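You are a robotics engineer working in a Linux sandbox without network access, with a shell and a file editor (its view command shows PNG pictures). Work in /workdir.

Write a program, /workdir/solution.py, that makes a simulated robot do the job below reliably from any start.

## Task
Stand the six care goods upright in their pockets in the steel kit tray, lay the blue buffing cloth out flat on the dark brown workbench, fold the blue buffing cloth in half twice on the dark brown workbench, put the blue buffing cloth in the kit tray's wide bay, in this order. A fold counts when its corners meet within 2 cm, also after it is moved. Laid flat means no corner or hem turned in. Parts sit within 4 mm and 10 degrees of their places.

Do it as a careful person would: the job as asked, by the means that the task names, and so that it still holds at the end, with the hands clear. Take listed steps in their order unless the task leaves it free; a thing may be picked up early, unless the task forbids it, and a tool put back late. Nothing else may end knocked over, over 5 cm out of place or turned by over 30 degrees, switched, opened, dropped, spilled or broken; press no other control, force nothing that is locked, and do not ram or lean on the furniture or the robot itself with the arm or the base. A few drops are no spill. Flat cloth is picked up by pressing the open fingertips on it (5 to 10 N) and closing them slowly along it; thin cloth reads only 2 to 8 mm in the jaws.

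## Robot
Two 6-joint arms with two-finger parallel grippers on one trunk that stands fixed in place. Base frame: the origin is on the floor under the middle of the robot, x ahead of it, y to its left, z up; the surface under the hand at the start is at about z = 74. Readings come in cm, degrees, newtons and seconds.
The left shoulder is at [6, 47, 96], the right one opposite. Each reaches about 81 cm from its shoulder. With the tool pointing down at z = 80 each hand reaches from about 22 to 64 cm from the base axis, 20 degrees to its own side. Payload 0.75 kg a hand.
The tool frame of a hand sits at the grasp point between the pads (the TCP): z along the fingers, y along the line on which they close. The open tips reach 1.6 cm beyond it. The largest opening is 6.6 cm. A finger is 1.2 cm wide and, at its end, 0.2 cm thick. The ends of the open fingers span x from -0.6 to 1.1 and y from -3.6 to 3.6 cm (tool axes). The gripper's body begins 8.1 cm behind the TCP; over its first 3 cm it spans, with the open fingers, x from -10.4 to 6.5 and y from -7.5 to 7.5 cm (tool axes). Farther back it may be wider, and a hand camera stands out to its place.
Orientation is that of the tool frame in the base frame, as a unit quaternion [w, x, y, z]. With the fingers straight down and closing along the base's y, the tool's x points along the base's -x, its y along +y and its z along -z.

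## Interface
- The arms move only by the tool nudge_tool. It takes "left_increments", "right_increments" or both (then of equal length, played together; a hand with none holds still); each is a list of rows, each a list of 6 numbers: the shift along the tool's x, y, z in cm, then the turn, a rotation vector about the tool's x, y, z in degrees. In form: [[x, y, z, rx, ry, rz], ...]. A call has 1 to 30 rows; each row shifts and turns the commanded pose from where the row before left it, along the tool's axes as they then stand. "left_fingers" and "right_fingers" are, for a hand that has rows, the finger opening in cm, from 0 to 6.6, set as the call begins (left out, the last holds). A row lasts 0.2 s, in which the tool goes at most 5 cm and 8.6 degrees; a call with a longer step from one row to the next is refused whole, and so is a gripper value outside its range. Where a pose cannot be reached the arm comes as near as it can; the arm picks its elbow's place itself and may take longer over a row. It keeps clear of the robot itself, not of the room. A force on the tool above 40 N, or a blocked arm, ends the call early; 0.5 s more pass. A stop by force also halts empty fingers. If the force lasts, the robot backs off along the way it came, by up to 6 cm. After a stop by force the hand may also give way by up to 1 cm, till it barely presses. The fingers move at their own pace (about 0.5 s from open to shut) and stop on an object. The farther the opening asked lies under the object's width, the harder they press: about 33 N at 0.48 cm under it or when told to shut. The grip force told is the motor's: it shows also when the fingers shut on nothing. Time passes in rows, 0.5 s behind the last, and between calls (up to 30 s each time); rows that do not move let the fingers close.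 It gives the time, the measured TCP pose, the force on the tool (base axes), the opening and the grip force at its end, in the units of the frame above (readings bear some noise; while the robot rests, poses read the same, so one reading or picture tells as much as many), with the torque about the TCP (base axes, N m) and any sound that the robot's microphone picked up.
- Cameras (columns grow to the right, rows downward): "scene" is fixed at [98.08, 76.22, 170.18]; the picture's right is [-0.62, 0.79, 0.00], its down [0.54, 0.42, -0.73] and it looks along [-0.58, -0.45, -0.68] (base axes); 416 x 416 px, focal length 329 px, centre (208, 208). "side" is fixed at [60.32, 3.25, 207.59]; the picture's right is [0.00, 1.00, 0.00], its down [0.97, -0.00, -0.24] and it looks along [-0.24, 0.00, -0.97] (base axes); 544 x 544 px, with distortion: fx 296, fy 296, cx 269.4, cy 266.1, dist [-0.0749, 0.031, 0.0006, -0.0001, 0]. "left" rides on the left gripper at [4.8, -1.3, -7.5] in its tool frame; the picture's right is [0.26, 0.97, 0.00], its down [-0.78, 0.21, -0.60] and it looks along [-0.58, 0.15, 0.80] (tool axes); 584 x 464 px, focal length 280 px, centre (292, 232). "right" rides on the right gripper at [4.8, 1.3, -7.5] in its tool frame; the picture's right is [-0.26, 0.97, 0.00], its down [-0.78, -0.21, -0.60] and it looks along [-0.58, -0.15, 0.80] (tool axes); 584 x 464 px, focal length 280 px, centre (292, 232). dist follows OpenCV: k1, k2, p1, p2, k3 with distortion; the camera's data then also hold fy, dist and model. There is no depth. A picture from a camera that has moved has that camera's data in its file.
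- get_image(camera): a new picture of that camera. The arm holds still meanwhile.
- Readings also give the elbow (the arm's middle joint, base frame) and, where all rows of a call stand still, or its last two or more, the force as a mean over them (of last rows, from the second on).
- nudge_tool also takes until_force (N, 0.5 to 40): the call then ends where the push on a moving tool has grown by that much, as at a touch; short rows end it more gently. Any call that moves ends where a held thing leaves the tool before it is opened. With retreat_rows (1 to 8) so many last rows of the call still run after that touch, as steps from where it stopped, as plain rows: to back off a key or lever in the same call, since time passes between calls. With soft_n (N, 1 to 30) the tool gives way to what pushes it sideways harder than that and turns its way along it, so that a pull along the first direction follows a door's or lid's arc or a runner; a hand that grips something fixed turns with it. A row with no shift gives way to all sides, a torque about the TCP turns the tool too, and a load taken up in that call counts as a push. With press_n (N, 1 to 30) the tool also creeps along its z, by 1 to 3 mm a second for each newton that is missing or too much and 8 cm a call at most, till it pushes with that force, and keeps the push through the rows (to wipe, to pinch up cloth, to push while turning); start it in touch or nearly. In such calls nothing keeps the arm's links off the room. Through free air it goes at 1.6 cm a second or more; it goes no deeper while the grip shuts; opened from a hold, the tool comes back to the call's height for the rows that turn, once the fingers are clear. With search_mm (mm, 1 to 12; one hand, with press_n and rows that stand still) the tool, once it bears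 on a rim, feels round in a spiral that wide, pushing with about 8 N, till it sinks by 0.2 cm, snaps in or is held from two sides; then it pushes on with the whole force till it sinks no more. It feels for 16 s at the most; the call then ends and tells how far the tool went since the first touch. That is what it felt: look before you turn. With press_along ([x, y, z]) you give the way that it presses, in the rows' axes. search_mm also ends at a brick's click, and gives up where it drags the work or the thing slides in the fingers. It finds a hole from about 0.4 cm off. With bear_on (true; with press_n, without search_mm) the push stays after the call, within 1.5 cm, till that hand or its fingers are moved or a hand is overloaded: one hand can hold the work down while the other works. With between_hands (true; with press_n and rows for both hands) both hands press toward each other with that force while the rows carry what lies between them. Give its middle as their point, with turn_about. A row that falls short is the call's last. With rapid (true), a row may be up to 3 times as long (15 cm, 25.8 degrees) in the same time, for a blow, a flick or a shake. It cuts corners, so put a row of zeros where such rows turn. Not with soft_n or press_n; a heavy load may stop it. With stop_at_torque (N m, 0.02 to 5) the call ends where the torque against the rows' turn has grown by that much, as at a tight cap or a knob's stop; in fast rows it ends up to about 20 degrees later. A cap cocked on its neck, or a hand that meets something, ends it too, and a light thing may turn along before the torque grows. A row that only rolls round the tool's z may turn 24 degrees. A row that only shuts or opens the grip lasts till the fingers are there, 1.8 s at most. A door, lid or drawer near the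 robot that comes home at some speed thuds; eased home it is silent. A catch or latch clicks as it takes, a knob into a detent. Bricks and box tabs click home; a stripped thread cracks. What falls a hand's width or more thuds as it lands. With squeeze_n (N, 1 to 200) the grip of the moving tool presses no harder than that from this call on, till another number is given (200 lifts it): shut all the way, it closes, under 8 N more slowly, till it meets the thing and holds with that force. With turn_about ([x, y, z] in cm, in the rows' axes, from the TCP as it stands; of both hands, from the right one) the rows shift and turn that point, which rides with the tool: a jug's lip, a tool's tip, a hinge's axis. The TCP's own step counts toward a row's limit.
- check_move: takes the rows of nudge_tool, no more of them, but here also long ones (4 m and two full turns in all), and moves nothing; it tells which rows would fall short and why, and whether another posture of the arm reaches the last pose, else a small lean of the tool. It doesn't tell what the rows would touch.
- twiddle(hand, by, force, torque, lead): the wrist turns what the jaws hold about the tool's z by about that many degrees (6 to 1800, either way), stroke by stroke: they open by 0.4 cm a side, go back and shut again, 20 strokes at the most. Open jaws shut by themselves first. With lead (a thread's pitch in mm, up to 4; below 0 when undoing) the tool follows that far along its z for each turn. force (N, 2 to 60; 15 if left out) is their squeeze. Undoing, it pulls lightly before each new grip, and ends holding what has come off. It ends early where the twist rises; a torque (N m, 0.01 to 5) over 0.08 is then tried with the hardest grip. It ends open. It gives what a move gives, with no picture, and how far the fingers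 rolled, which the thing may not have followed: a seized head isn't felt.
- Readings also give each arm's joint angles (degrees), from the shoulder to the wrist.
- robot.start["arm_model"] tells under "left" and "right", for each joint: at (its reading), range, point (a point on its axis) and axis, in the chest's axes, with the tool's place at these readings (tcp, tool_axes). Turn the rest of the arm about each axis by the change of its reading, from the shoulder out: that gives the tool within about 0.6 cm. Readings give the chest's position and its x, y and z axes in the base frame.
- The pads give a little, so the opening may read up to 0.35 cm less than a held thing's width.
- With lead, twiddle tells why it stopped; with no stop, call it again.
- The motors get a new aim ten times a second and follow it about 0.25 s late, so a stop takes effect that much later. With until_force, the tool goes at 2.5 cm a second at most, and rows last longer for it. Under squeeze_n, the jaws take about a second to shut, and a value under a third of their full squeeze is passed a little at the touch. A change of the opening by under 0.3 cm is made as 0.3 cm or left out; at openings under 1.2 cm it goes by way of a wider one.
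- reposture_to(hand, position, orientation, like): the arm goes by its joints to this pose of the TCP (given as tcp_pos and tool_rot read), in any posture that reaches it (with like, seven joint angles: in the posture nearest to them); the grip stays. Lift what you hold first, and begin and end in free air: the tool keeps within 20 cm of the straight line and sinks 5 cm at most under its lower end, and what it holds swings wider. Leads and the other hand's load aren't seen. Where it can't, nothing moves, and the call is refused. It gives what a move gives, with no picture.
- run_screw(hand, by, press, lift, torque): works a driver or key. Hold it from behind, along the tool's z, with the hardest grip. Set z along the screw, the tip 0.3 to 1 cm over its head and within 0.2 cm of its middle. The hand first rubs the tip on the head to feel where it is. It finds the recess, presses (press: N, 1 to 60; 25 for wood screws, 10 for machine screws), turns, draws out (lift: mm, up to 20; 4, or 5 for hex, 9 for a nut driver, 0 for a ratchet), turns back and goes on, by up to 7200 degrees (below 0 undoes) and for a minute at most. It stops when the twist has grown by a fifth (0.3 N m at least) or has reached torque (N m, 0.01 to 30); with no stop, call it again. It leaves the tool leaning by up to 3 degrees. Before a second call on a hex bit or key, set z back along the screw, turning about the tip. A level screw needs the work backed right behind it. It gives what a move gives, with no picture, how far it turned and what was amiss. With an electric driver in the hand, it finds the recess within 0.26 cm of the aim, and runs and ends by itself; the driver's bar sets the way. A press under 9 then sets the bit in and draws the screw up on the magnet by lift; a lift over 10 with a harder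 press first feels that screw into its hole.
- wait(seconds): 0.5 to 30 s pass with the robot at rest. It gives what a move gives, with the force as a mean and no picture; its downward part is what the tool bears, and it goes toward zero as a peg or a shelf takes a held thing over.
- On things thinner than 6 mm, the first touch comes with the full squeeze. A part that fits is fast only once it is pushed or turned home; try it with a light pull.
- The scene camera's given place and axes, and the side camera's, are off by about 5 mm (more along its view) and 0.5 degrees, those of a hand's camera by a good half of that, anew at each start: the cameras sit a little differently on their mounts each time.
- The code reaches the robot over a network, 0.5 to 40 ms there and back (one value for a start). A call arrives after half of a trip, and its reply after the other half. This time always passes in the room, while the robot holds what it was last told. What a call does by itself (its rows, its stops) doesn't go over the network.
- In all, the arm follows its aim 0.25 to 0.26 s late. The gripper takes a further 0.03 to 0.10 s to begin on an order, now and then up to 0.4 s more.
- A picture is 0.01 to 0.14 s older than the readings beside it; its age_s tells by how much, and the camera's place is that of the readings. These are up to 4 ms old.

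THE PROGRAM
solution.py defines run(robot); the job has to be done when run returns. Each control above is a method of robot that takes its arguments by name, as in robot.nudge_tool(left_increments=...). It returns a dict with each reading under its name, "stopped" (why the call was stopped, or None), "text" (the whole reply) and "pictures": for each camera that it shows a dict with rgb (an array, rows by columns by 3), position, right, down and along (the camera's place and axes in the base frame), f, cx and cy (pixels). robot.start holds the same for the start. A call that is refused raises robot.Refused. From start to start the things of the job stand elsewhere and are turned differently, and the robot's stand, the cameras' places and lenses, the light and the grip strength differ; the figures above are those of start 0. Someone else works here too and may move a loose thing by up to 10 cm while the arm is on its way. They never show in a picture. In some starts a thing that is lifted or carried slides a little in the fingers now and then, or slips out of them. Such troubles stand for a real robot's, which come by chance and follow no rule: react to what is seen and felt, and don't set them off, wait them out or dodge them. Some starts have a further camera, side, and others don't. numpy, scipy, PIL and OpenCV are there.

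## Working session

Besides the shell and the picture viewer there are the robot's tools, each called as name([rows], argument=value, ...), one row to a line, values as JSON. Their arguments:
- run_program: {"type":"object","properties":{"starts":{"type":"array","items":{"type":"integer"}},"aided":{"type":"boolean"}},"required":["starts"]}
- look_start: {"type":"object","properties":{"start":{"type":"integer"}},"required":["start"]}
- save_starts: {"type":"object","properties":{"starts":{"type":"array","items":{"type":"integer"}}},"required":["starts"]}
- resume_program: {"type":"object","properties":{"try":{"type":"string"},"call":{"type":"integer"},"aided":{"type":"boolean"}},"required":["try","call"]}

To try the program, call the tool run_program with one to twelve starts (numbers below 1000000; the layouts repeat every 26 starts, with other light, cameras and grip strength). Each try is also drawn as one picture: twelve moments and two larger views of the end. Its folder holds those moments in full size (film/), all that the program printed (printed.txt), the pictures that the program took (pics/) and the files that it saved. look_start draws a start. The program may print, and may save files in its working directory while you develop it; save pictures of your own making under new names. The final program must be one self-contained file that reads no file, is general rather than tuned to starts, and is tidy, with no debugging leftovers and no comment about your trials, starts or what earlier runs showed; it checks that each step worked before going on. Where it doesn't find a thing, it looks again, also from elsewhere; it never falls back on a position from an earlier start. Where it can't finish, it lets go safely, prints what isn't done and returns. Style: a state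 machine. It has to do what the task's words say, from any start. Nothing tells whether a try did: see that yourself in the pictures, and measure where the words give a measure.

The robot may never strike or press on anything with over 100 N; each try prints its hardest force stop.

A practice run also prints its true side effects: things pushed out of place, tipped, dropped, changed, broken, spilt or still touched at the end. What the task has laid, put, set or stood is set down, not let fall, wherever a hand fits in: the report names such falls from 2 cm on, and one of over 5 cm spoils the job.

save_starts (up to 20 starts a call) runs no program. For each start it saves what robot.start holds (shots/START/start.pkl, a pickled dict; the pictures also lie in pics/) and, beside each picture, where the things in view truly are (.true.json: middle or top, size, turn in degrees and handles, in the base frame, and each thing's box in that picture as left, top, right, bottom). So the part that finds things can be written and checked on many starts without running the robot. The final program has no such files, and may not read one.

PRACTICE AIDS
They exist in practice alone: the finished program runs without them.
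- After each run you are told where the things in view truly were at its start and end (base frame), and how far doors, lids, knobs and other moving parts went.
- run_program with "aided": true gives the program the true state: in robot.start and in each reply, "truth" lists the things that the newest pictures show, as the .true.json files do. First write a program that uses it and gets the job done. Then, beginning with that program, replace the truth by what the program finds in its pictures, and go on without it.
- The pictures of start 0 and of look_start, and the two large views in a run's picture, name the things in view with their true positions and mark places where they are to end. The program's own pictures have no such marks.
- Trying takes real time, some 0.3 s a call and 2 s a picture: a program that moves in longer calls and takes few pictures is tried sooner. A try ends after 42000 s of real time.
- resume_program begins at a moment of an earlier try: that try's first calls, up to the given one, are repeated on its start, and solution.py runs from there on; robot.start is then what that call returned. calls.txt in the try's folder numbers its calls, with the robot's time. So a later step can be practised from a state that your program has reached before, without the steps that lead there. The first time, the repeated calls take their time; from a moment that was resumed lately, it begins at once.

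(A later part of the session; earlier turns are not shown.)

```bash
cd /workdir && cat exp/h3.py && cat src/g_hold.py
```

```text
BASE='/workdir/runs/089_start1/ck_347.pkl'; CALL=347
def rolled(R0,d,r): return turn(r*np.cross(UP,d))@R0
def lower_tip(p,R,o):
    return Pose(p-R@(FINGERTIP+vec(0,-np.sign(R[2,1])*o/2,0)),R)
def rel(x,tag,O,v,u):
    c=x.cloth(tag); P('ALONG',tag,((c-O)@v).round(1),'across',((c-O)@u).round(1),'z',(c[:,2]-BENCH).round(1),'top',x.t['top_z']); return c
def face_grip(x,a,hem,v,u,k):
    b=x.b; still={a:[[0.0]*6]}; d=-v
    h=Hold2(a,hem+k.get('inside',1.3)*v,heading(v),None,0,6.6,k.get('F',5))
    b.rise(a,80); b.travel(a,a.joints_for(h.tool().shifted(4*UP),h.joints),78,6.6)
    b.move(a,[h.tool().shifted(1.2*UP)],2.5); b.settle([a],0.2)
    for i,o1 in enumerate(k.get('os',(3.3,))):
        if i: b.send(still,6.6)
        b.follow({a:list(np.linspace(a.goal,h.pressing(),5)[1:])},free=False); b.send(still,o1,squeeze_n=200); rel(x,'stroke',hem,v,u)
        b.move(a,[h.tool().shifted(1.0*UP)],1.0,o1+0.5,free=False)
    b.move(a,[tips_at(hem-3*v+3*UP,pointing_down(heading(v),25))],2.0,6.6,free=False); b.look(a); rel(x,'arch',hem,v,u)
    R0=pointing_down(heading(v)-90); R1=rolled(R0,d,k.get('roll',50)); o=k.get('o',4.0); deep=k.get('deep',2.0); up=k.get('up',0.9)
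    b.move(a,[tips_at(hem-3*v+5*UP,R0),lower_tip(hem-2*v+1.5*UP,R1,o),lower_tip(hem-1*v+0.6*UP,R1,o)],2.5,o); b.settle([a],0.2); b.look(a)
    b.move(a,[lower_tip(hem+1*v+0.6*UP,R1,o),lower_tip(hem+deep*v+up*UP,R1,o)],0.7); b.look(a); rel(x,'in',hem,v,u)
    b.follow({a:a.line([lower_tip(hem+deep*v+(up+0.3)*UP,R1,0)],1,3)},0.0,free=False); b.look(a); rel(x,'shut %.2f'%a.opening,hem,v,u)
    return R0
def experiment(job):
    x=X(job); L,R=x.L,x.R; b=x.b; k=variant(); still={R:[[0.0]*6]}
    c=x.cloth('strip')+vec(0,0.3,0); A,B=on_bench((c[0]+c[1])/2),on_bench((c[2]+c[3])/2); v=unit(B-A); u=-np.cross(v,UP); inset=k.get('inset',7.5); hem=A-inset*u; deep=k.get('deep',2.0)
    R0=face_grip(x,R,hem,v,u,k); pose=lambda p,r:reaching(R,p,rolled(R0,-v,r))
    G=hem-26*v+3*u; b.move(R,[pose(hem+4*UP,50),pose(G+8*UP,45)],2.5,free=False); b.look(R)
    c=rel(x,'dragged',tip(R),v,u)+vec(0,0.3,0); B=on_bench((c[2]+c[3])/2); v2=unit(B-on_bench(tip(R)+inset*u)); u2=-np.cross(v2,UP); T=B-inset*u2; F=T-19.35*v2; r=19.35-deep-k.get('slack',0.8); end=k.get('end',-35)
    if k.get('stop'): return
    way=[pose(F+r*(-np.cos(t)*v2+np.sin(t)*UP)+k.get('low',0.3)*UP,np.clip(90-np.degrees(t),end,45)) for t in np.radians(np.linspace(35,173,12))]
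    b.move(R,way[:5],2.0,free=False); b.look(R); rel(x,'mid',T,v2,u2); b.move(R,way[5:],2.0,free=False); rel(x,'down',T,v2,u2); b.look(R)
    b.send(still,3.0,squeeze_n=200); e=way[-1]; b.move(R,[e.shifted(3*v+1*UP),e.shifted(4*v+10*UP)],1.5,free=False)
    rel(x,'free',T,v2,u2); result(x,'two'); overview(x,R,T-9*v,(26,30,34)); keep(job,'quarter')


# ---------------------------------------------------------------- holding and laying the cloth

FINGERTIP = vec(0.35, 0, TIP)
JOINT_SOFTNESS = vec(0.16, 0.16, 0.19, 0.5, 0.5, 0.5)
LEANS = np.arange(0.0, 72.0)
SPREAD = 4.0


def flat(point):
    return vec(point[0], point[1], 0.0)


def on_bench(point):
    return vec(point[0], point[1], BENCH)


def tips_at(point, R):
    return Pose(point - R @ FINGERTIP, R)


def lean_needed(arm, point, R, axis, reach):
    """The least turn of the tool about `axis` through its tips that brings the wrist within `reach`."""
    back = R @ (arm.model.wrist - FINGERTIP)
    along, angles = axis * (axis @ back), np.radians(LEANS)[:, None]
    wrists = point + along + (back - along) * np.cos(angles) + np.cross(axis, back) * np.sin(angles)
    wrists = arm.base_fault(arm.errors).local(wrists)
    bent = arm.model.posture(wrists)[:, 1] - arm.errors[1] < arm.model.limits[1, 1] - 2.5
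    easy = bent & (np.linalg.norm(wrists - arm.shoulder, axis=1) < reach)
    return LEANS[easy.argmax() if easy.any() else -1]


def reaching(arm, point, R):
    """The tool with its tips at the point and axes R, leaning away from its shoulder as far as it has to."""
    axis = np.cross(unit(flat(point - arm.shoulder)), UP)
    return tips_at(point, turn(lean_needed(arm, point, R, axis, 57.0) * axis) @ R)


def slant(arm, points, outward=None):
    """Roughly the sine of the lean with which a hand reaches points on the bench, or scoops edges that face `outward`."""
    reach = points[..., :2] - arm.shoulder[:2]
    if outward is None:
        return np.maximum(np.linalg.norm(reach, axis=-1) - 55, 0) / 21.6
    across, along = reach @ outward[:2], np.abs(reach @ np.cross(UP, outward)[:2])
    across = np.abs(np.clip(0, across + 1.0, across + 4.5))
    return np.maximum(along - np.sqrt(np.maximum(55.0 ** 2 - across ** 2, 0)), 0) / 21.6 + np.maximum(across - 52, 0) / 6


@functools.lru_cache(maxsize=None)
def gripper_tree():
    return spatial.cKDTree(gripper_cloud(SPREAD))


def arms_apart(joints):
    """The gap between the arms at the given joint angles."""
    if len(joints) < 2:
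        return np.inf
    tools = [arm.tool_at(q) for arm, q in joints.items()]
    limbs = [np.linspace(tool.apply(arm.model.wrist), arm.model.chain(q + arm.errors[:6])[1][2], 7)
             for tool, (arm, q) in zip(tools, joints.items())]
    hands = gripper_tree().query(tools[0].local(tools[1].apply(gripper_cloud(SPREAD))))[0].min()
    forearms = [gripper_tree().query(tool.local(limb))[0].min() - 5.5 for tool, limb in zip(tools, limbs[::-1])]
    return min(hands, *forearms, spatial.distance.cdist(*limbs).min() - 11)


class Hold:
    """How one hand takes the cloth at a point on the bench, its fingers closing along `outward`.

    Level fingers pinch up the top layer. With a `roll` the outer finger stands lower, on the bare bench,
    and scoops all the layers of an edge in. That finger `lands`, begins to `shut` and `ends` so far outward."""

    def __init__(self, arm, point, outward, askew, roll, facing, tilt=0.0):
        self.level = pointing_down(heading(outward) + facing)
        outward = about_z(askew) @ outward
        self.arm, self.point, self.outward, self.askew, self.scoops = arm, on_bench(point), outward, askew, roll > 0
        self.lands, self.shuts, self.ends = (1.0 + abs(askew) / 60, -1.0, -2.5) if roll else (SPREAD / 2, SPREAD / 2, 0.0)
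        self.force = 4 if roll else 8
        self.upright = turn(roll * np.cross(UP, outward)) @ pointing_down(heading(outward) + facing)
        ahead = direction(heading(outward) + facing)
        axis = np.cross(ahead * np.sign(ahead @ (self.point - arm.shoulder)), UP)
        middles = (self.lands - SPREAD / 2, self.shuts - SPREAD / 2 - 1.5 * self.scoops)
        self.lean = max(tilt, *(lean_needed(arm, self.point + at * outward, self.upright, axis, 58.0) for at in middles))
        self.R = turn(self.lean * axis) @ self.upright
        self.joints = arm.joints_for(self.tool(self.lands), np.zeros(6)) if self.lean < 46 else None

    @property
    def grip(self):
        return self.point + self.ends * self.outward

    def tool(self, at, opening=SPREAD):
        """The tool's pose with the outer fingertip on the bench, so far outward of the point."""
        outer = vec(0, np.sign(self.R[:, 1] @ self.outward) * opening / 2, 0)
        edge = vec(0.5 * np.sign(-self.R[2, 0]) * min(1.0, abs(self.R[2, 0]) / 0.15), 0, 0)
        tool = Pose(self.point + at * self.outward - self.R @ (FINGERTIP + outer + edge), self.R)
        return tool.shifted(0.2 * UP)

    def reached(self):
        """How far outward of the point the outer finger is."""
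        return (self.arm.tool.p - self.tool(0, self.arm.opening).p) @ self.outward

    def pressing(self, at, opening=SPREAD):
        """Joints at which the fingertips bear down, a scoop under way also pushing on against its friction."""
        q = self.arm.joints_for(self.tool(at, opening), self.joints)
        q = self.joints if q is None else q
        push = UP + (self.scoops and at < self.lands) * self.outward
        return q - 0.46 * self.force * JOINT_SOFTNESS * (push @ self.arm.model.jacobian(q)[1][:3])

    def way_in(self):
        """The tool on its own side of the cloth, and then above the point."""
        above = self.tool(self.lands).shifted(5 * UP)
        return above.shifted(6 * UP + 9 * unit(flat(self.arm.shoulder - self.point))), above

    def cost(self, world):
        """How awkward this hold is; infinite where the hand does not reach or fit."""
        if self.joints is None or abs(self.joints[5]) > 165:
            return np.inf
        tools = (self.tool(self.lands), self.tool(self.ends, 0), *self.way_in())
        if any(self.arm.joints_for(tool, self.joints) is None for tool in tools[1:]):
            return np.inf
        gap = min(world.gaps(tool.apply(gripper_cloud(SPREAD)))[1:].min() for tool in tools)
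        floor = tools[0].apply(GRIPPER[-8:])[:, 2].min() - BENCH
        if min(gap, floor - 1) < 0.6:
            return np.inf
        return (self.lean / 20) ** 2 + (self.askew / 25) ** 2 + max(3 - gap, 0) + max(abs(self.joints[5]) - 90, 0) / 60


class Carry:
    """One or two hands that carry the cloth together, to stations: their middle's x, y and z, their turn and their span."""

    def __init__(self, holds):
        self.holds, self.arms = holds, [hold.arm for hold in holds]
        self.middle = np.mean([hold.point for hold in holds], axis=0)
        self.span = norm(holds[0].point - holds[-1].point)
        self.station = None

    def tips(self, station):
        return [station[:3] + about_z(station[3]) @ unit(hold.point - self.middle) * station[4] / 2 for hold in self.holds]

    def poses(self, station):
        return [reaching(hold.arm, tip, about_z(station[3]) @ hold.level) for hold, tip in zip(self.holds, self.tips(station))]

    def stages(self, stations, step):
        """The tools' poses on the way through the stations."""
        fine = [stations[0] if self.station is None else self.station]
        for end in stations:
            change = np.abs(end - fine[-1])
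            fine += list(np.linspace(fine[-1], end, int(max(norm(change[:3]), change[3] / 3, change[4] / 2) / step) + 2)[1:])
        return [self.poses(station) for station in fine[1:]]

    def passable(self, world, stations):
        joints = {hold.arm: hold.joints if self.station is None else hold.arm.goal for hold in self.holds}
        for stage in self.stages(stations, 6.0):
            for arm, pose in zip(self.arms, stage):
                q = arm.joints_for(pose, joints[arm])
                if q is None or np.abs(q - joints[arm]).max() > 100 or q[4] < 11 or abs(q[5]) > 172:
                    P('   no joints', arm.side, pose.p, q)
                    return False
                if world.gaps(pose.apply(gripper_cloud(3.0))).min() < 0.3:
                    P('   no room', arm.side, pose.p, world.gaps(pose.apply(gripper_cloud(3.0)))[:6])
                    return False
                joints[arm] = q
            if arms_apart(joints) < 1.5:
                P('   not apart', pose.p)
                return False
        return True


class Hands:
    """What the hands do with the cloth."""

    def __init__(self, body):
        self.body = body

    def approach(self, holds):
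        """Bring the open hands above their points, each from its own side."""
        body = self.body
        for arm in body.arms:
            if all(hold.arm is not arm for hold in holds):
                body.park(arm)
        for hold in sorted(holds, key=lambda hold: norm(hold.arm.tool.p - hold.point)):
            body.rise(hold.arm, 82)
            body.travel(hold.arm, hold.arm.joints_for(hold.way_in()[0], hold.joints), 86, OPEN)
        body.move_both({hold.arm: hold.way_in()[1:] for hold in holds}, 2.5)

    def take(self, hold):
        """Set the fingers down, gather the cloth between them and lift it a little."""
        body, arm = self.body, hold.arm
        body.move(arm, [hold.tool(hold.lands).shifted(UP)], 2.0, SPREAD)
        body.settle([arm], 0.25)
        body.follow({arm: np.linspace(arm.goal, hold.pressing(hold.lands), 5)[1:]}, free=False)
        P('  pressed', arm.side, (arm.tool.p - hold.tool(hold.lands).p).round(1).tolist(), arm.force[2])
        aim = hold.lands
        for _ in range(3 * hold.scoops):
            lacking = min(hold.reached() - hold.shuts, aim + 4)
            if lacking > 0.4:
                way = np.linspace(aim, aim - lacking, int(lacking / 0.4) + 2)[1:]
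                body.follow({arm: [hold.pressing(at) for at in way]}, free=False)
                aim -= lacking
        for shares in [(0.25, 0.5, 0.75, 1)] if hold.scoops else [(0.25,), (0.5,), (0.75, 1)]:
            joints = [hold.pressing(aim + share * (hold.ends - hold.shuts), SPREAD * (1 - share)) for share in shares]
            body.follow({arm: joints}, SPREAD * (1 - shares[-1]), free=False)
        P('  shut', arm.side, round(hold.reached(), 1), arm.opening, arm.grip)
        body.move(arm, [hold.tool(hold.ends, 0).shifted(2 * UP)], 1.0, 0.0, free=False)
        P('  lifted', arm.side, arm.opening, arm.grip)

    def carry(self, carry, stations, step=2.5):
        self.body.move_both(dict(zip(carry.arms, zip(*carry.stages(stations, 4.0)))), step, free=False)
        carry.station = stations[-1]

    def let_go(self, carry, opening=3.0):
        """Open the fingers and draw them up and away."""
        body = self.body
        body.send({arm: [[0.0] * 6] for arm in carry.arms}, opening)
        paths = {}
        for hold, tip in zip(carry.holds, carry.tips(carry.station)):
            tool, away = hold.arm.tool_at(hold.arm.goal), unit(tip - carry.station[:3])
            paths[hold.arm] = [tool.shifted(3 * UP + away), tool.shifted(11 * UP + 2 * away + 5 * unit(flat(hold.arm.shoulder - tip)))]
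        body.move_both(paths, 1.5, free=False)
```

```bash
cd /workdir; cat src/a_base.py src/b_cam.py src/c_arm.py
```

```text
import collections
import copy
import functools
import itertools

import cv2
import numpy as np
from scipy import ndimage, optimize, spatial
from scipy.spatial.transform import Rotation

UP = np.array([0.0, 0.0, 1.0])
BENCH = 74.0
TIP = 1.6
OPEN = 6.6


# ---------------------------------------------------------------- geometry

def vec(*values):
    return np.array(values, float)


def unit(v):
    v = np.asarray(v, float)
    return v / max(np.linalg.norm(v), 1e-9)


def norm(v):
    return float(np.linalg.norm(v))


def wrap(angle, period=360.0):
    return (angle + period / 2) % period - period / 2


def heading(v):
    return float(np.degrees(np.arctan2(v[1], v[0])))


def direction(angle):
    return vec(np.cos(np.radians(angle)), np.sin(np.radians(angle)), 0.0)


def turn(rotvec):
    """Rotation matrix of a rotation vector in degrees."""
    return cv2.Rodrigues(np.radians(np.asarray(rotvec, float)).reshape(3, 1))[0]


def turn_of(matrix):
    """Rotation vector in degrees of a rotation matrix."""
    return Rotation.from_matrix(matrix).as_rotvec(degrees=True)


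def about_z(angle):
    return turn([0.0, 0.0, angle])


def from_quaternion(q):
    return Rotation.from_quat([q[1], q[2], q[3], q[0]]).as_matrix()


def to_quaternion(matrix):
    x, y, z, w = Rotation.from_matrix(matrix).as_quat()
    return [float(w), float(x), float(y), float(z)]


def pointing_down(yaw, lean=0.0, lean_to=None):
    """Tool axes with the camera facing `yaw`, the fingers leaning by `lean` toward heading `lean_to`."""
    toward = direction(yaw if lean_to is None else lean_to)
    return turn(lean * np.cross(toward, UP)) @ about_z(yaw) @ np.diag([-1.0, 1.0, -1.0])


class Pose:
    """A rigid frame: position p and axes R (columns)."""

    def __init__(self, p, R):
        self.p = np.array(p, float)
        self.R = np.array(R, float)

    def __matmul__(self, other):
        return Pose(self.p + self.R @ other.p, self.R @ other.R)

    def inverse(self):
        return Pose(-self.R.T @ self.p, self.R.T)

    def apply(self, points):
        return np.asarray(points, float) @ self.R.T + self.p

    def local(self, points):
        return (np.asarray(points, float) - self.p) @ self.R

    def shifted(self, shift):
        return Pose(self.p + shift, self.R)

    def moved(self, twist):
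        """Shifted by twist[:3] and turned about its origin by twist[3:], in the base's axes."""
        return Pose(self.p + twist[:3], turn(twist[3:]) @ self.R)

    def twist_to(self, other):
        return np.concatenate([other.p - self.p, turn_of(other.R @ self.R.T)])

    def toward(self, other, share):
        return self.moved(share * self.twist_to(other))


class Kinematics:
    """One arm's six joints, from the model that the robot gives."""

    def __init__(self, model, chest):
        used = [i for i, axis in enumerate(model["axis"]) if norm(axis) > 0.5]
        self.used = used
        self.at = np.array(model["at"])[used]
        self.limits = np.array(model["range"])[used]
        self.points = chest.apply(np.array(model["point"])[used])
        self.axes = np.array([unit(chest.R @ model["axis"][i]) for i in used])
        tool_axes = Rotation.from_matrix(np.array(model["tool_axes"]).T).as_matrix()
        self.tool = chest @ Pose(model["tcp"], tool_axes)
        self.shoulder = self.points[1]
        wrist = self.points[4] + self.axes[4] * ((self.points[5] - self.points[4]) @ self.axes[4])
        self.wrist = self.tool.local(wrist)
        self.upper, self.fore = self.points[2] - self.shoulder, wrist - self.points[2]

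    def chain(self, q):
        """The tool's pose and each joint's point and axis at joint angles q."""
        R, p = np.eye(3), np.zeros(3)
        points, axes = np.empty((6, 3)), np.empty((6, 3))
        for i in range(6):
            points[i], axes[i] = R @ self.points[i] + p, R @ self.axes[i]
            step = turn(axes[i] * (q[i] - self.at[i]))
            R, p = step @ R, step @ (p - points[i]) + points[i]
        return Pose(p, R) @ self.tool, points, axes

    def forward(self, q):
        return self.chain(q)[0]

    def jacobian(self, q):
        """The tool's pose, and its shift (cm) and turn (degrees) for a degree of each joint."""
        tool, points, axes = self.chain(q)
        return tool, np.vstack([np.radians(np.cross(axes, tool.p - points)).T, axes.T])

    def inverse(self, pose, seed):
        """Joint angles near `seed` that reach `pose`, or None."""
        q = np.array(seed, float)
        for _ in range(40):
            tool, jacobian = self.jacobian(q)
            miss = tool.twist_to(pose)
            if np.abs(miss).max() < 0.002:
                return q
            step = np.linalg.solve(jacobian.T @ jacobian + 1e-5 * np.eye(6), jacobian.T @ miss)
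            q += step * min(1.0, 25.0 / np.abs(step).max())
        return None

    def posture(self, wrists):
        """The first three joints' angles, with the elbow up, for places of the wrist."""
        reach = wrists - self.shoulder
        upper, fore, length = norm(self.upper), norm(self.fore), np.linalg.norm(reach, axis=-1)
        climb = lambda v: np.degrees(np.arctan2(v[2], v[:2] @ unit(self.fore[:2])))
        angle = lambda cosine: np.degrees(np.arccos(np.clip(cosine, -1, 1)))
        swing = wrap(np.degrees(np.arctan2(reach[..., 1], reach[..., 0])) - heading(self.fore))
        rise = 90 - angle(reach[..., 2] / length)
        at_shoulder = angle((upper ** 2 + length ** 2 - fore ** 2) / (2 * upper * length))
        bend = angle((length ** 2 - upper ** 2 - fore ** 2) / (2 * upper * fore))
        return self.at[:3] + np.stack([swing * np.sign(self.axes[0][2]), climb(self.upper) - rise - at_shoulder,
                                       bend - climb(self.upper) + climb(self.fore)], -1)

    def solve(self, pose, seed):
        """Joint angles for `pose` with the elbow up and the wrist bent down, the roll nearest to the seed's."""
        reach = pose.apply(self.wrist) - self.shoulder
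        if not 12 < norm(reach) < norm(self.upper) + norm(self.fore) - 0.05:
            return None
        q = np.append(self.posture(pose.apply(self.wrist)), self.at[3:])
        q[3] = 0.0
        _, _, axes = self.chain(q)
        forward = axes[3] * np.sign(axes[3] @ reach)
        under = np.cross(axes[2], forward)
        fingers = pose.R[:, 2]
        q[3] = np.degrees(np.arctan2(fingers @ np.cross(axes[3], under), fingers @ under))
        q[4] = np.degrees(np.arccos(np.clip(fingers @ forward, -1, 1)))
        tool, _, axes = self.chain(q)
        q[5] = seed[5] + wrap(q[5] + turn_of(pose.R @ tool.R.T) @ axes[5] - seed[5])
        return self.inverse(pose, q)


# ---------------------------------------------------------------- pictures

# Ranges of log(red / green), log(blue / green) and log brightness, each relative to the bench.
COLOURS = {"bench": ((-0.09, 0.09), (-0.09, 0.08), (-0.7, 0.55)),
           "red": ((0.55, 9), (-0.4, 0.3), (-9, 9)),
           "yellow": ((0.0, 0.45), (-9, -0.6), (-9, 9)),
           "green": ((-9, -0.27), (-0.8, -0.12), (-9, 9)),
           "pink": ((0.18, 0.55), (0.06, 0.4), (-9, 9)),
           "orange": ((0.31, 0.62), (-0.7, -0.22), (-9, 9)),
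           "wood": ((0.08, 0.34), (-0.62, -0.22), (-9, 9)),
           "cream": ((-0.11, 0.1), (-0.32, -0.07), (0.3, 9)),
           "white": ((-0.18, 0.1), (-0.07, 0.16), (0.15, 9)),
           "blue": ((-9, -0.15), (0.14, 9), (-9, 9))}


class View:
    """A picture with its camera's pose (x right, y down, z along) and lens."""

    def __init__(self, picture):
        self.rgb = np.ascontiguousarray(picture["rgb"][:, :, :3], np.uint8)
        axes = np.column_stack([picture["right"], picture["down"], picture["along"]])
        self.pose = Pose(picture["position"], Rotation.from_matrix(axes).as_matrix())
        self.focal = vec(picture["f"], picture.get("fy", picture["f"]))
        self.centre = vec(picture["cx"], picture["cy"]) - 0.5
        self.dist = np.array(picture["dist"], float) if "dist" in picture else None
        self.size = vec(self.rgb.shape[1], self.rgb.shape[0])
        self.hidden = np.zeros(self.rgb.shape[:2], np.uint8)
        self.smooth = cv2.GaussianBlur(self.rgb.astype(np.float32), (0, 0), 0.7) + 8
        self.shade = np.log(self.smooth.mean(2))
        red, green, blue = cv2.split(np.log(self.smooth))
        self.tint = np.dstack([red - green, blue - green, self.shade])
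        clipped = 0.3 * np.clip((self.smooth - 245) / 12, 0, 1) * (self.smooth.min(2, keepdims=True) < 220)
        self.tint_bounds = [self.tint - np.dstack([clipped[..., 1], clipped[..., 1], 0 * self.shade]),
                            self.tint + np.dstack([clipped[..., 0], clipped[..., 2], 0 * self.shade])]
        self.bench_tint = vec(0.06, -0.02, 4.15)
        self.likenesses = {}
        self.blockers = []

    def likeness(self, colour):
        """How much each pixel looks like a colour, from 0 to 1."""
        if colour not in self.likenesses:
            low, high = (np.array(COLOURS[colour]).T + self.bench_tint).astype(np.float32)
            least, most = self.tint_bounds
            inside = np.minimum(most - low, high - least) / np.float32((0.08, 0.08, 0.3))
            self.likenesses[colour] = np.clip(inside.min(2) + 0.5, 0, 1)
        return self.likenesses[colour]

    def measure_bench(self):
        """The bench's tint in this picture, or None if little of it shows."""
        pixels = self.project(Chart((30, -25), (58, 25), 1.0).points(BENCH))
        tints = sample(self.tint, pixels)[self.shows(pixels)]
        tints = tints[(np.abs(tints - vec(0.06, -0.02, 4.15)) < (0.17, 0.17, 0.7)).all(1)]
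        return np.median(tints, axis=0) if len(tints) > 200 else None

    def pixels(self, local):
        """Pixels of points given in the camera's frame."""
        flat = local[..., :2] / np.maximum(local[..., 2:], 0.2)
        if self.dist is not None:
            k1, k2, p1, p2, k3 = self.dist
            flat = np.clip(flat, -1.5, 1.5)
            x, y = flat[..., 0], flat[..., 1]
            r2 = x * x + y * y
            gain = 1 + r2 * (k1 + r2 * (k2 + r2 * k3))
            flat = np.stack([x * gain + 2 * p1 * x * y + p2 * (r2 + 2 * x * x),
                             y * gain + 2 * p2 * x * y + p1 * (r2 + 2 * y * y)], -1)
        return np.clip(flat * self.focal + self.centre, -2e4, 2e4)

    def project(self, points):
        return self.pixels(self.pose.local(points))

    def rays(self, pixels):
        flat = (np.asarray(pixels, float).reshape(-1, 2) - self.centre) / self.focal
        if self.dist is not None:
            flat = cv2.undistortPoints(flat[:, None], np.eye(3), self.dist)[:, 0]
        return np.column_stack([flat, np.ones(len(flat))]) @ self.pose.R.T

    def on_level(self, pixels, z):
        """Where the pixels' rays meet the level plane at height z."""
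        rays = self.rays(pixels)
        return self.pose.p + rays * ((z - self.pose.p[2]) / np.minimum(rays[:, 2], -1e-3))[:, None]

    def frames(self, pixels, margin=2):
        return ((pixels >= margin) & (pixels <= self.size - 1 - margin)).all(-1)

    def shows(self, pixels, margin=2):
        """Which pixels lie in the picture and behind nothing that is known to be in the way."""
        index = np.clip(np.round(pixels), 0, self.size - 1).astype(int)
        return self.frames(pixels, margin) & (self.hidden[index[..., 1], index[..., 0]] == 0)

    def outline(self, points, grow=0):
        """Mask of the convex hull of the points."""
        mask = np.zeros(self.rgb.shape[:2], np.uint8)
        local = self.pose.local(points)
        if (local[:, 2] > 0.2).any():
            hull = cv2.convexHull(np.round(self.pixels(local)).astype(np.int32))
            cv2.fillConvexPoly(mask, hull, 1)
            if grow:
                cv2.polylines(mask, [hull], True, 1, 2 * grow)
        return mask

    def hide(self, points, grow=3):
        """Note a convex body that stands in the way."""
        self.hidden = self.hidden | self.outline(points, grow)
        self.blockers = self.blockers + [spatial.ConvexHull(points).equations]

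    def covered(self, points):
        """Which points lie behind one of the bodies that are known to be in the way."""
        covered = np.zeros(len(points), bool)
        for faces in self.blockers:
            outside = faces[:, :3] @ self.pose.p + faces[:, 3]
            rate = (points - self.pose.p) @ faces[:, :3].T + 1e-9
            enters = np.where(rate < 0, -outside / rate, 0).max(1)
            covered |= enters < np.where(rate > 0, -outside / rate, 1).min(1).clip(None, 1)
        return covered

    def normals(self, points, tangents, outward):
        """Pixels of edge points, and the edges' unit normals in the picture on the side of `outward`."""
        pixels = self.project(points)
        along = self.project(points + 0.05 * tangents) - pixels
        normals = np.column_stack([-along[:, 1], along[:, 0]])
        side = ((self.project(points + 0.05 * outward) - pixels) * normals).sum(1)
        return pixels, normals * (np.sign(side) / (np.linalg.norm(normals, axis=1) + 1e-9))[:, None]


class Chart:
    """A level raster in some frame: columns along its x, rows along its y."""

    def __init__(self, low, high, cell, frame=None):
        self.low, self.cell = np.array(low, float), cell
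        self.frame = frame or Pose(np.zeros(3), np.eye(3))
        self.xy = np.stack(np.meshgrid(np.arange(low[0], high[0], cell), np.arange(low[1], high[1], cell)), -1)
        self.shape = self.xy.shape[:2]

    def points(self, z):
        return self.frame.apply(np.dstack([self.xy, np.full(self.shape, z)]))

    def cells(self, points):
        return (np.asarray(points, float)[..., :2] - self.low) / self.cell

    def places(self, cells):
        return self.low + np.asarray(cells, float) * self.cell

    def polygon(self, points):
        mask = np.zeros(self.shape, np.uint8)
        return cv2.fillPoly(mask, [np.round(self.cells(points) * 16).astype(np.int32)], 1, shift=4)


def sample(image, pixels):
    """Values of an image at an array of pixels, interpolated."""
    pixels = np.asarray(pixels, np.float32)
    grid = pixels.reshape(-1, pixels.shape[-2], 2)
    values = cv2.remap(image, grid, None, cv2.INTER_LINEAR, borderMode=cv2.BORDER_CONSTANT)
    return values.reshape(pixels.shape[:-1] + image.shape[2:])


def profiles(image, pixels, normals, reach):
    """Values across edges at half-pixel steps, averaged a little along them."""
    steps = np.arange(-reach, reach + 0.01, 0.5)
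    across = pixels[:, None] + steps[None, :, None] * normals[:, None]
    along = normals[:, None, ::-1] * vec(1, -1)
    return steps, sum(sample(image, across + k * along) for k in (-1, 0, 1)) / 3


def peaks(steps, strength, least, ample, weights=None):
    """For each row, the offset of its clearest peak near the middle, and whether it has one."""
    inner = strength[:, 1:-1]
    is_peak = (inner >= strength[:, :-2]) & (inner > strength[:, 2:]) & (inner > least)
< truncated lines 351-433 >
...ERROR_SPREAD))
        self.command, self.aim, self.goal = self.read, self.q.copy(), self.q.copy()
        self.drift = np.zeros(6)
        self.give = np.column_stack([(0, 0.16, 0.19, 0.5, 0.5, 0), (0.24, 0.55, 0.45, 0.17, 0.15, 0.23)])
        self.give_doubt = [np.diag(vec(sag, 0.15) ** 2) for sag in (0.01, 0.04, 0.04, 0.3, 0.3, 0.01)]

    def note(self, reply):
        self.read = Pose(reply[self.side + "_tcp_pos"], from_quaternion(reply[self.side + "_tool_rot"]))
        joints = np.array(reply[self.side + "_joint angles"])[self.model.used]
        finer = self.model.inverse(self.read, joints)
        self.q = finer if finer is not None and np.abs(finer - joints).max() < 0.5 else joints
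        self.force = np.array(reply[self.side + "_wrist_force"], float)
        self.opening = reply[self.side + "_opening"]
        self.grip = reply[self.side + "_gripper_force"]

    # true poses

    def base_fault(self, errors):
        tilt = turn([errors[15], errors[16], 0.0])
        return Pose(errors[12:15] + self.shoulder - tilt @ self.shoulder, tilt)

    def camera_at(self, q, errors=None):
        """The camera's true pose at joint readings q, and its twist for a unit of each error."""
        errors = self.errors if errors is None else errors
        tool, points, axes = self.model.chain(q + errors[:6])
        camera = tool @ self.given_mount.moved(errors[6:12])
        spin = lambda axes, about: np.vstack([np.radians(np.cross(axes, camera.p - about)).T, axes.T])
        slide = lambda axes: np.vstack([axes.T, np.zeros((3, 3))])
        slope = np.hstack([spin(axes, points), slide(tool.R.T), spin(tool.R.T, camera.p),
                           slide(np.eye(3)), spin(np.eye(3)[:2], self.shoulder)])
        return self.base_fault(errors) @ camera, slope

    def last_link(self):
        return self.given_mount.moved(self.errors[6:12]) @ self.mount.inverse()

    def tool_at(self, q):
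        return self.base_fault(self.errors) @ self.model.forward(q + self.errors[:6]) @ self.last_link()

    @property
    def tool(self):
        return self.tool_at(self.q)

    def joints_for(self, pose, seed=None):
        """Joint readings at which the tool truly stands at `pose`, or None if that is out of easy reach."""
        plain = self.base_fault(self.errors).inverse() @ pose @ self.last_link().inverse()
        q = self.model.solve(plain, (self.goal if seed is None else seed) + self.errors[:6])
        if q is None:
            return None
        q = q - self.errors[:6]
        low, high = self.model.limits.T + np.outer((1, -1), self.JOINT_MARGIN)
        easy = (q > low).all() and (q < high).all() and q[2] > 18 and q[4] > 8 and abs(q[3]) < 110
        return q if easy else None

    def viewpoints(self, point, distances, clear=85.0):
        """Joints at which the camera looks at a point from behind the fingers, the nearest and steepest first."""
        outward = heading(point - self.shoulder)
        for distance, yaw, lean in itertools.product(distances, (0, -50, 50, -100, 100), (0, 12, 24, -15)):
            R = pointing_down(outward + yaw, lean)
            tool = Pose(point - R @ self.mount.apply(distance * unit((0, -0.28, 1))), R)
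            q = self.joints_for(tool, np.zeros(6))
            if q is not None and tool.apply(GRIPPER)[:, 2].min() > clear and tool.p[0] > 22:
                yield q

    # sag and friction

    def loads(self, q):
        """Rough gravity torque on each joint."""
        tool, points, axes = self.model.chain(q)
        masses = ((0.8, (points[1] + points[2]) / 2, 1), (0.6, (points[2] + points[4]) / 2, 2),
                  (0.9, points[4] + (tool.p - points[4]) * 0.42 - tool.R[:, 0], 5))
        torque = np.zeros(6)
        for mass, centre, last in masses:
            lever = np.cross(centre - points[:last + 1], UP)
            torque[:last + 1] -= 0.0981 * mass * (lever * axes[:last + 1]).sum(1)
        return torque

    def aim_for(self, q, drift):
        """Joint command that brings the joints to q, when they last moved the way of `drift` (-1 to 1)."""
        return q - self.give[:, 0] * self.loads(q) + self.give[:, 1] * drift

    def learn_give(self, moved):
        """Refine sag and friction from where the joints came to rest in free air."""
        loads = self.loads(self.q)
        for i in np.flatnonzero(moved & (np.abs(self.drift) > 0.95)):
            feature = vec(loads[i], -self.drift[i])
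            doubt = self.give_doubt[i]
            gain = doubt @ feature / (feature @ doubt @ feature + 0.25 ** 2)
            self.give[i] += gain * np.clip(self.q[i] - self.aim[i] - self.give[i] @ feature, -0.8, 0.8)
            self.give_doubt[i] = doubt - np.outer(gain, feature @ doubt)

    def row_to(self, aim):
        """The row that takes the command to the joint aim."""
        pose = self.model.forward(aim)
        step = self.command.inverse() @ pose
        self.command, self.aim = pose, aim
        return [float(v) for v in (*step.p, *turn_of(step.R))]

    def rows_along(self, joints):
        rows = []
        for q in joints:
            self.drift = np.clip(self.drift + (q - self.goal) / 0.15, -1, 1)
            self.goal = q
            rows.append(self.row_to(self.aim_for(q, self.drift)))
        return rows

    def line(self, poses, step, count=None, seed=None):
        """Joints along straight lines from the present goal through the poses, or None."""
        q = self.goal if seed is None else seed
        here, joints = self.tool_at(q), []
        for pose in poses:
            pieces = count or self.pieces(here, pose, step)
            for share in np.arange(1, pieces + 1) / pieces:
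                q, before = self.joints_for(here.toward(pose, share), q), q
                if q is None or np.abs(q - before).max() > 40:
                    return None
                joints.append(q)
            here = pose
        return joints

    @staticmethod
    def pieces(here, there, step):
        twist = here.twist_to(there)
        return max(1, int(np.ceil(max(norm(twist[:3]) / step, norm(twist[3:]) / min(7.0, 3.5 * step)))))

    def sweep(self, q, seed=None):
        """Joints along a straight line in joint space, in steps that a row allows."""
        start = self.goal if seed is None else seed
        probes = [self.model.forward(start + (q - start) * share) for share in np.linspace(0, 1, 7)]
        count = 6 * max(norm(a.twist_to(b)[:3]) / 3.8 for a, b in zip(probes, probes[1:]))
        count = int(np.ceil(max(count, 6 * max(norm(a.twist_to(b)[3:]) / 7 for a, b in zip(probes, probes[1:])), 1)))
        return [start + (q - start) * share for share in np.arange(1, count + 1) / count]


class Body:
    """The robot: moves of one or both arms, grips and pictures."""

    def __init__(self, robot):
        self.robot = robot
        self.left, self.right = Arm("left", robot.start), Arm("right", robot.start)
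        self.arms = (self.left, self.right)
        self.fixed_cameras = [name for name in ("side", "scene") if name in robot.start["pictures"]]
        self.bench_tints = {}

    def other(self, arm):
        return self.right if arm is self.left else self.left

    def note(self, reply):
        for arm in self.arms:
            arm.note(reply)

    def synchronise(self, arm, lift=0.0):
        """Make the command a known pose again, close to where the arm stands."""
        for rise in (lift, lift + 1.5, lift + 4.0):
            q = arm.model.inverse(arm.read.shifted(rise * UP), arm.q)
            if q is None:
                continue
            aim = arm.aim_for(q, np.zeros(6))
            pose = arm.model.forward(aim)
            like = np.insert(aim, 2, 0.0).tolist()
            try:
                self.note(self.robot.reposture_to(hand=arm.side, position=pose.p.tolist(),
                                                  orientation=to_quaternion(pose.R), like=like))
            except self.robot.Refused:
                continue
            arm.command, arm.aim, arm.goal, arm.drift = pose, aim, q, np.zeros(6)
            return
        arm.goal, arm.drift = arm.q.copy(), np.zeros(6)
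        arm.aim = arm.aim_for(arm.q, arm.drift)
        arm.command = arm.model.forward(arm.aim)

    def send(self, rows, fingers=None, **options):
        """Play rows, given for each arm, together; raises Slip if a call ends early."""
        length = max(len(own) for own in rows.values())
        for first in range(0, length, 30):
            call = dict(options)
            for arm, own in rows.items():
                call[arm.side + "_increments"] = (own + [[0.0] * 6] * (length - len(own)))[first:first + 30]
                if fingers is not None:
                    call[arm.side + "_fingers"] = float(fingers)
            try:
                reply = self.robot.nudge_tool(**call)
                self.note(reply)
                stopped = reply["stopped"] or next((key for key in reply if "out of reach" in key), None)
            except self.robot.Refused as refusal:
                stopped = str(refusal)
            if stopped:
                for arm in rows:
                    self.synchronise(arm, 0.5)
                raise Slip(stopped)

    def follow(self, joints, fingers=None, free=True):
        """Take each arm along its list of joint readings."""
        before = {arm: arm.q for arm in joints}
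        self.send({arm: arm.rows_along(path) for arm, path in joints.items()}, fingers)
        if free:
            for arm in joints:
                arm.learn_give(np.abs(arm.q - before[arm]) > 1.5)

    def move(self, arm, poses, step=3.0, fingers=None, free=True):
        """Take the tool along straight lines through the poses."""
        joints = arm.line(poses, step)
        if joints is None:
            raise Trouble("the %s hand cannot go there" % arm.side)
        self.follow({arm: joints}, fingers, free)

    def move_both(self, poses, step=3.0, fingers=None, free=True):
        """Take several tools along straight lines through their poses, in step with each other."""
        joints = {arm: [arm.goal] for arm in poses}
        for stage in zip(*poses.values()):
            count = max(arm.pieces(arm.tool_at(joints[arm][-1]), pose, step) for arm, pose in zip(poses, stage))
            for arm, pose in zip(poses, stage):
                part = arm.line([pose], step, count, joints[arm][-1])
                if part is None:
                    raise Trouble("the %s hand cannot go there" % arm.side)
                joints[arm] += part
        self.follow({arm: path[1:] for arm, path in joints.items()}, fingers, free)

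    def travel(self, arm, q, clear=87.0, fingers=None):
        """Swing the arm by its joints to q, raising it on the way so that the gripper stays above `clear`."""
        lowest = lambda joints: arm.tool_at(joints).apply(GRIPPER)[:, 2].min()
        clear = min(clear, lowest(arm.goal) - 0.3, lowest(q) - 0.3)
        for raised in (0, 6, 12, 18, 26, 36):
            middle = (arm.goal + q) / 2 - vec(0, raised, 0, 0, 0, 0)
            path = arm.sweep(middle) + arm.sweep(q, middle) if raised else arm.sweep(q)
            if min(lowest(joints) for joints in path) >= clear:
                break
        self.follow({arm: path}, fingers)

    def park(self, arm):
        """Take the hand up and out to its own side."""
        pose = Pose(vec(24, 66 * arm.sign, 106), pointing_down(45 * arm.sign))
        if norm(arm.tool.p - pose.p) > 5:
            self.rise(arm)
            self.travel(arm, arm.joints_for(pose, np.zeros(6)))

    def rise(self, arm, clear=85.0):
        """Lift the hand straight up until the whole gripper is above `clear`."""
        tool = arm.tool_at(arm.goal)
        lacking = clear - tool.apply(GRIPPER)[:, 2].min()
        if lacking > 0.5:
            joints = arm.line([tool.shifted(lacking * UP)], 2.5) or arm.sweep(arm.goal - vec(0, lacking * 1.2, 0, 0, 0, 0))
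            self.follow({arm: joints}, free=False)

    def settle(self, arms, tolerance, tries=4):
        """Work against friction until each tool is within `tolerance` of its goal."""
        for _ in range(tries):
            rows = {}
            for arm in arms:
                miss = arm.goal - arm.q
                if norm(arm.tool.apply([0, 0, 3]) - arm.tool_at(arm.goal).apply([0, 0, 3])) > tolerance:
                    turned = (np.abs(miss) > 0.12) & (miss * arm.drift < 0)
                    wanted = np.where(turned, np.sign(miss), arm.drift)
                    aim = arm.aim + np.clip(miss, -3, 3) * 0.9 + 0.6 * arm.give[:, 1] * (wanted - arm.drift)
                    arm.drift = wanted
                    rows[arm] = [arm.row_to(aim)]
            if not rows:
                return
            self.send(rows)

    def fingers(self, arms, opening, **options):
        """Open or shut the fingers, with the joints eased first so that the jolt does not move them on."""
        for arm in arms:
            arm.drift = np.zeros(6)
        self.send({arm: [arm.row_to(arm.aim_for(arm.goal, arm.drift))] for arm in arms})
        self.send({arm: [[0.0] * 6] for arm in arms}, opening, **options)

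    def wait(self, seconds):
        self.note(self.robot.wait(seconds=seconds))

    def picture(self, camera):
        view = View(self.robot.get_image(camera=camera)["pictures"][camera])
        tints = self.bench_tints.setdefault(camera, [])
        if len(tints) < 12:
            tints += [tint for tint in [view.measure_bench()] if tint is not None]
        if tints:
            view.bench_tint = np.median(tints, axis=0)
        return view

    def look(self, arm):
        """A picture from a hand's camera at its calibrated pose, with the fingers masked."""
        view = self.picture(arm.side)
        view.q = arm.q.copy()
        view.pose = arm.camera_at(arm.q)[0]
        tool = arm.tool
        for side in (-1, 1):
            view.hide(tool.apply(finger_points(side, arm.opening)), 18 if arm.mount is arm.given_mount else 6)
        return view


def fit_mount(arm, views):
    """The camera's true place on the gripper, from the open fingers' outline in several pictures."""
    view = copy.copy(views[0])
    brightest = np.percentile([v.shade for v in views], 80, axis=0).astype(np.float32)
    points, tangents, outward = finger_edges(OPEN)
    fault = np.zeros(6)
    for reach in (24, 14, 8, 4, 3):
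        view.pose = arm.given_mount.moved(fault)
        pixels, normals = view.normals(points, tangents, outward)
        steps, values = profiles(brightest, pixels, normals, reach + 1)
        offsets, found = peaks(steps[1:-1], values[:, 2:] - values[:, :-2], 0.05, 0.4, np.diff(np.exp(values))[:, 1:])
        edges = pixels + offsets[:, None] * normals

        def misses(x):
            seen = view.pixels(arm.given_mount.moved(x).local(points))
            return ((seen - edges) * normals).sum(1)[found] / (reach / 4)

        fault = robust_fit(misses, fault, spread(0.3, 0.3, 0.4, 0.3, 0.3, 0.3))[0]
    return arm.given_mount.moved(fault)
```

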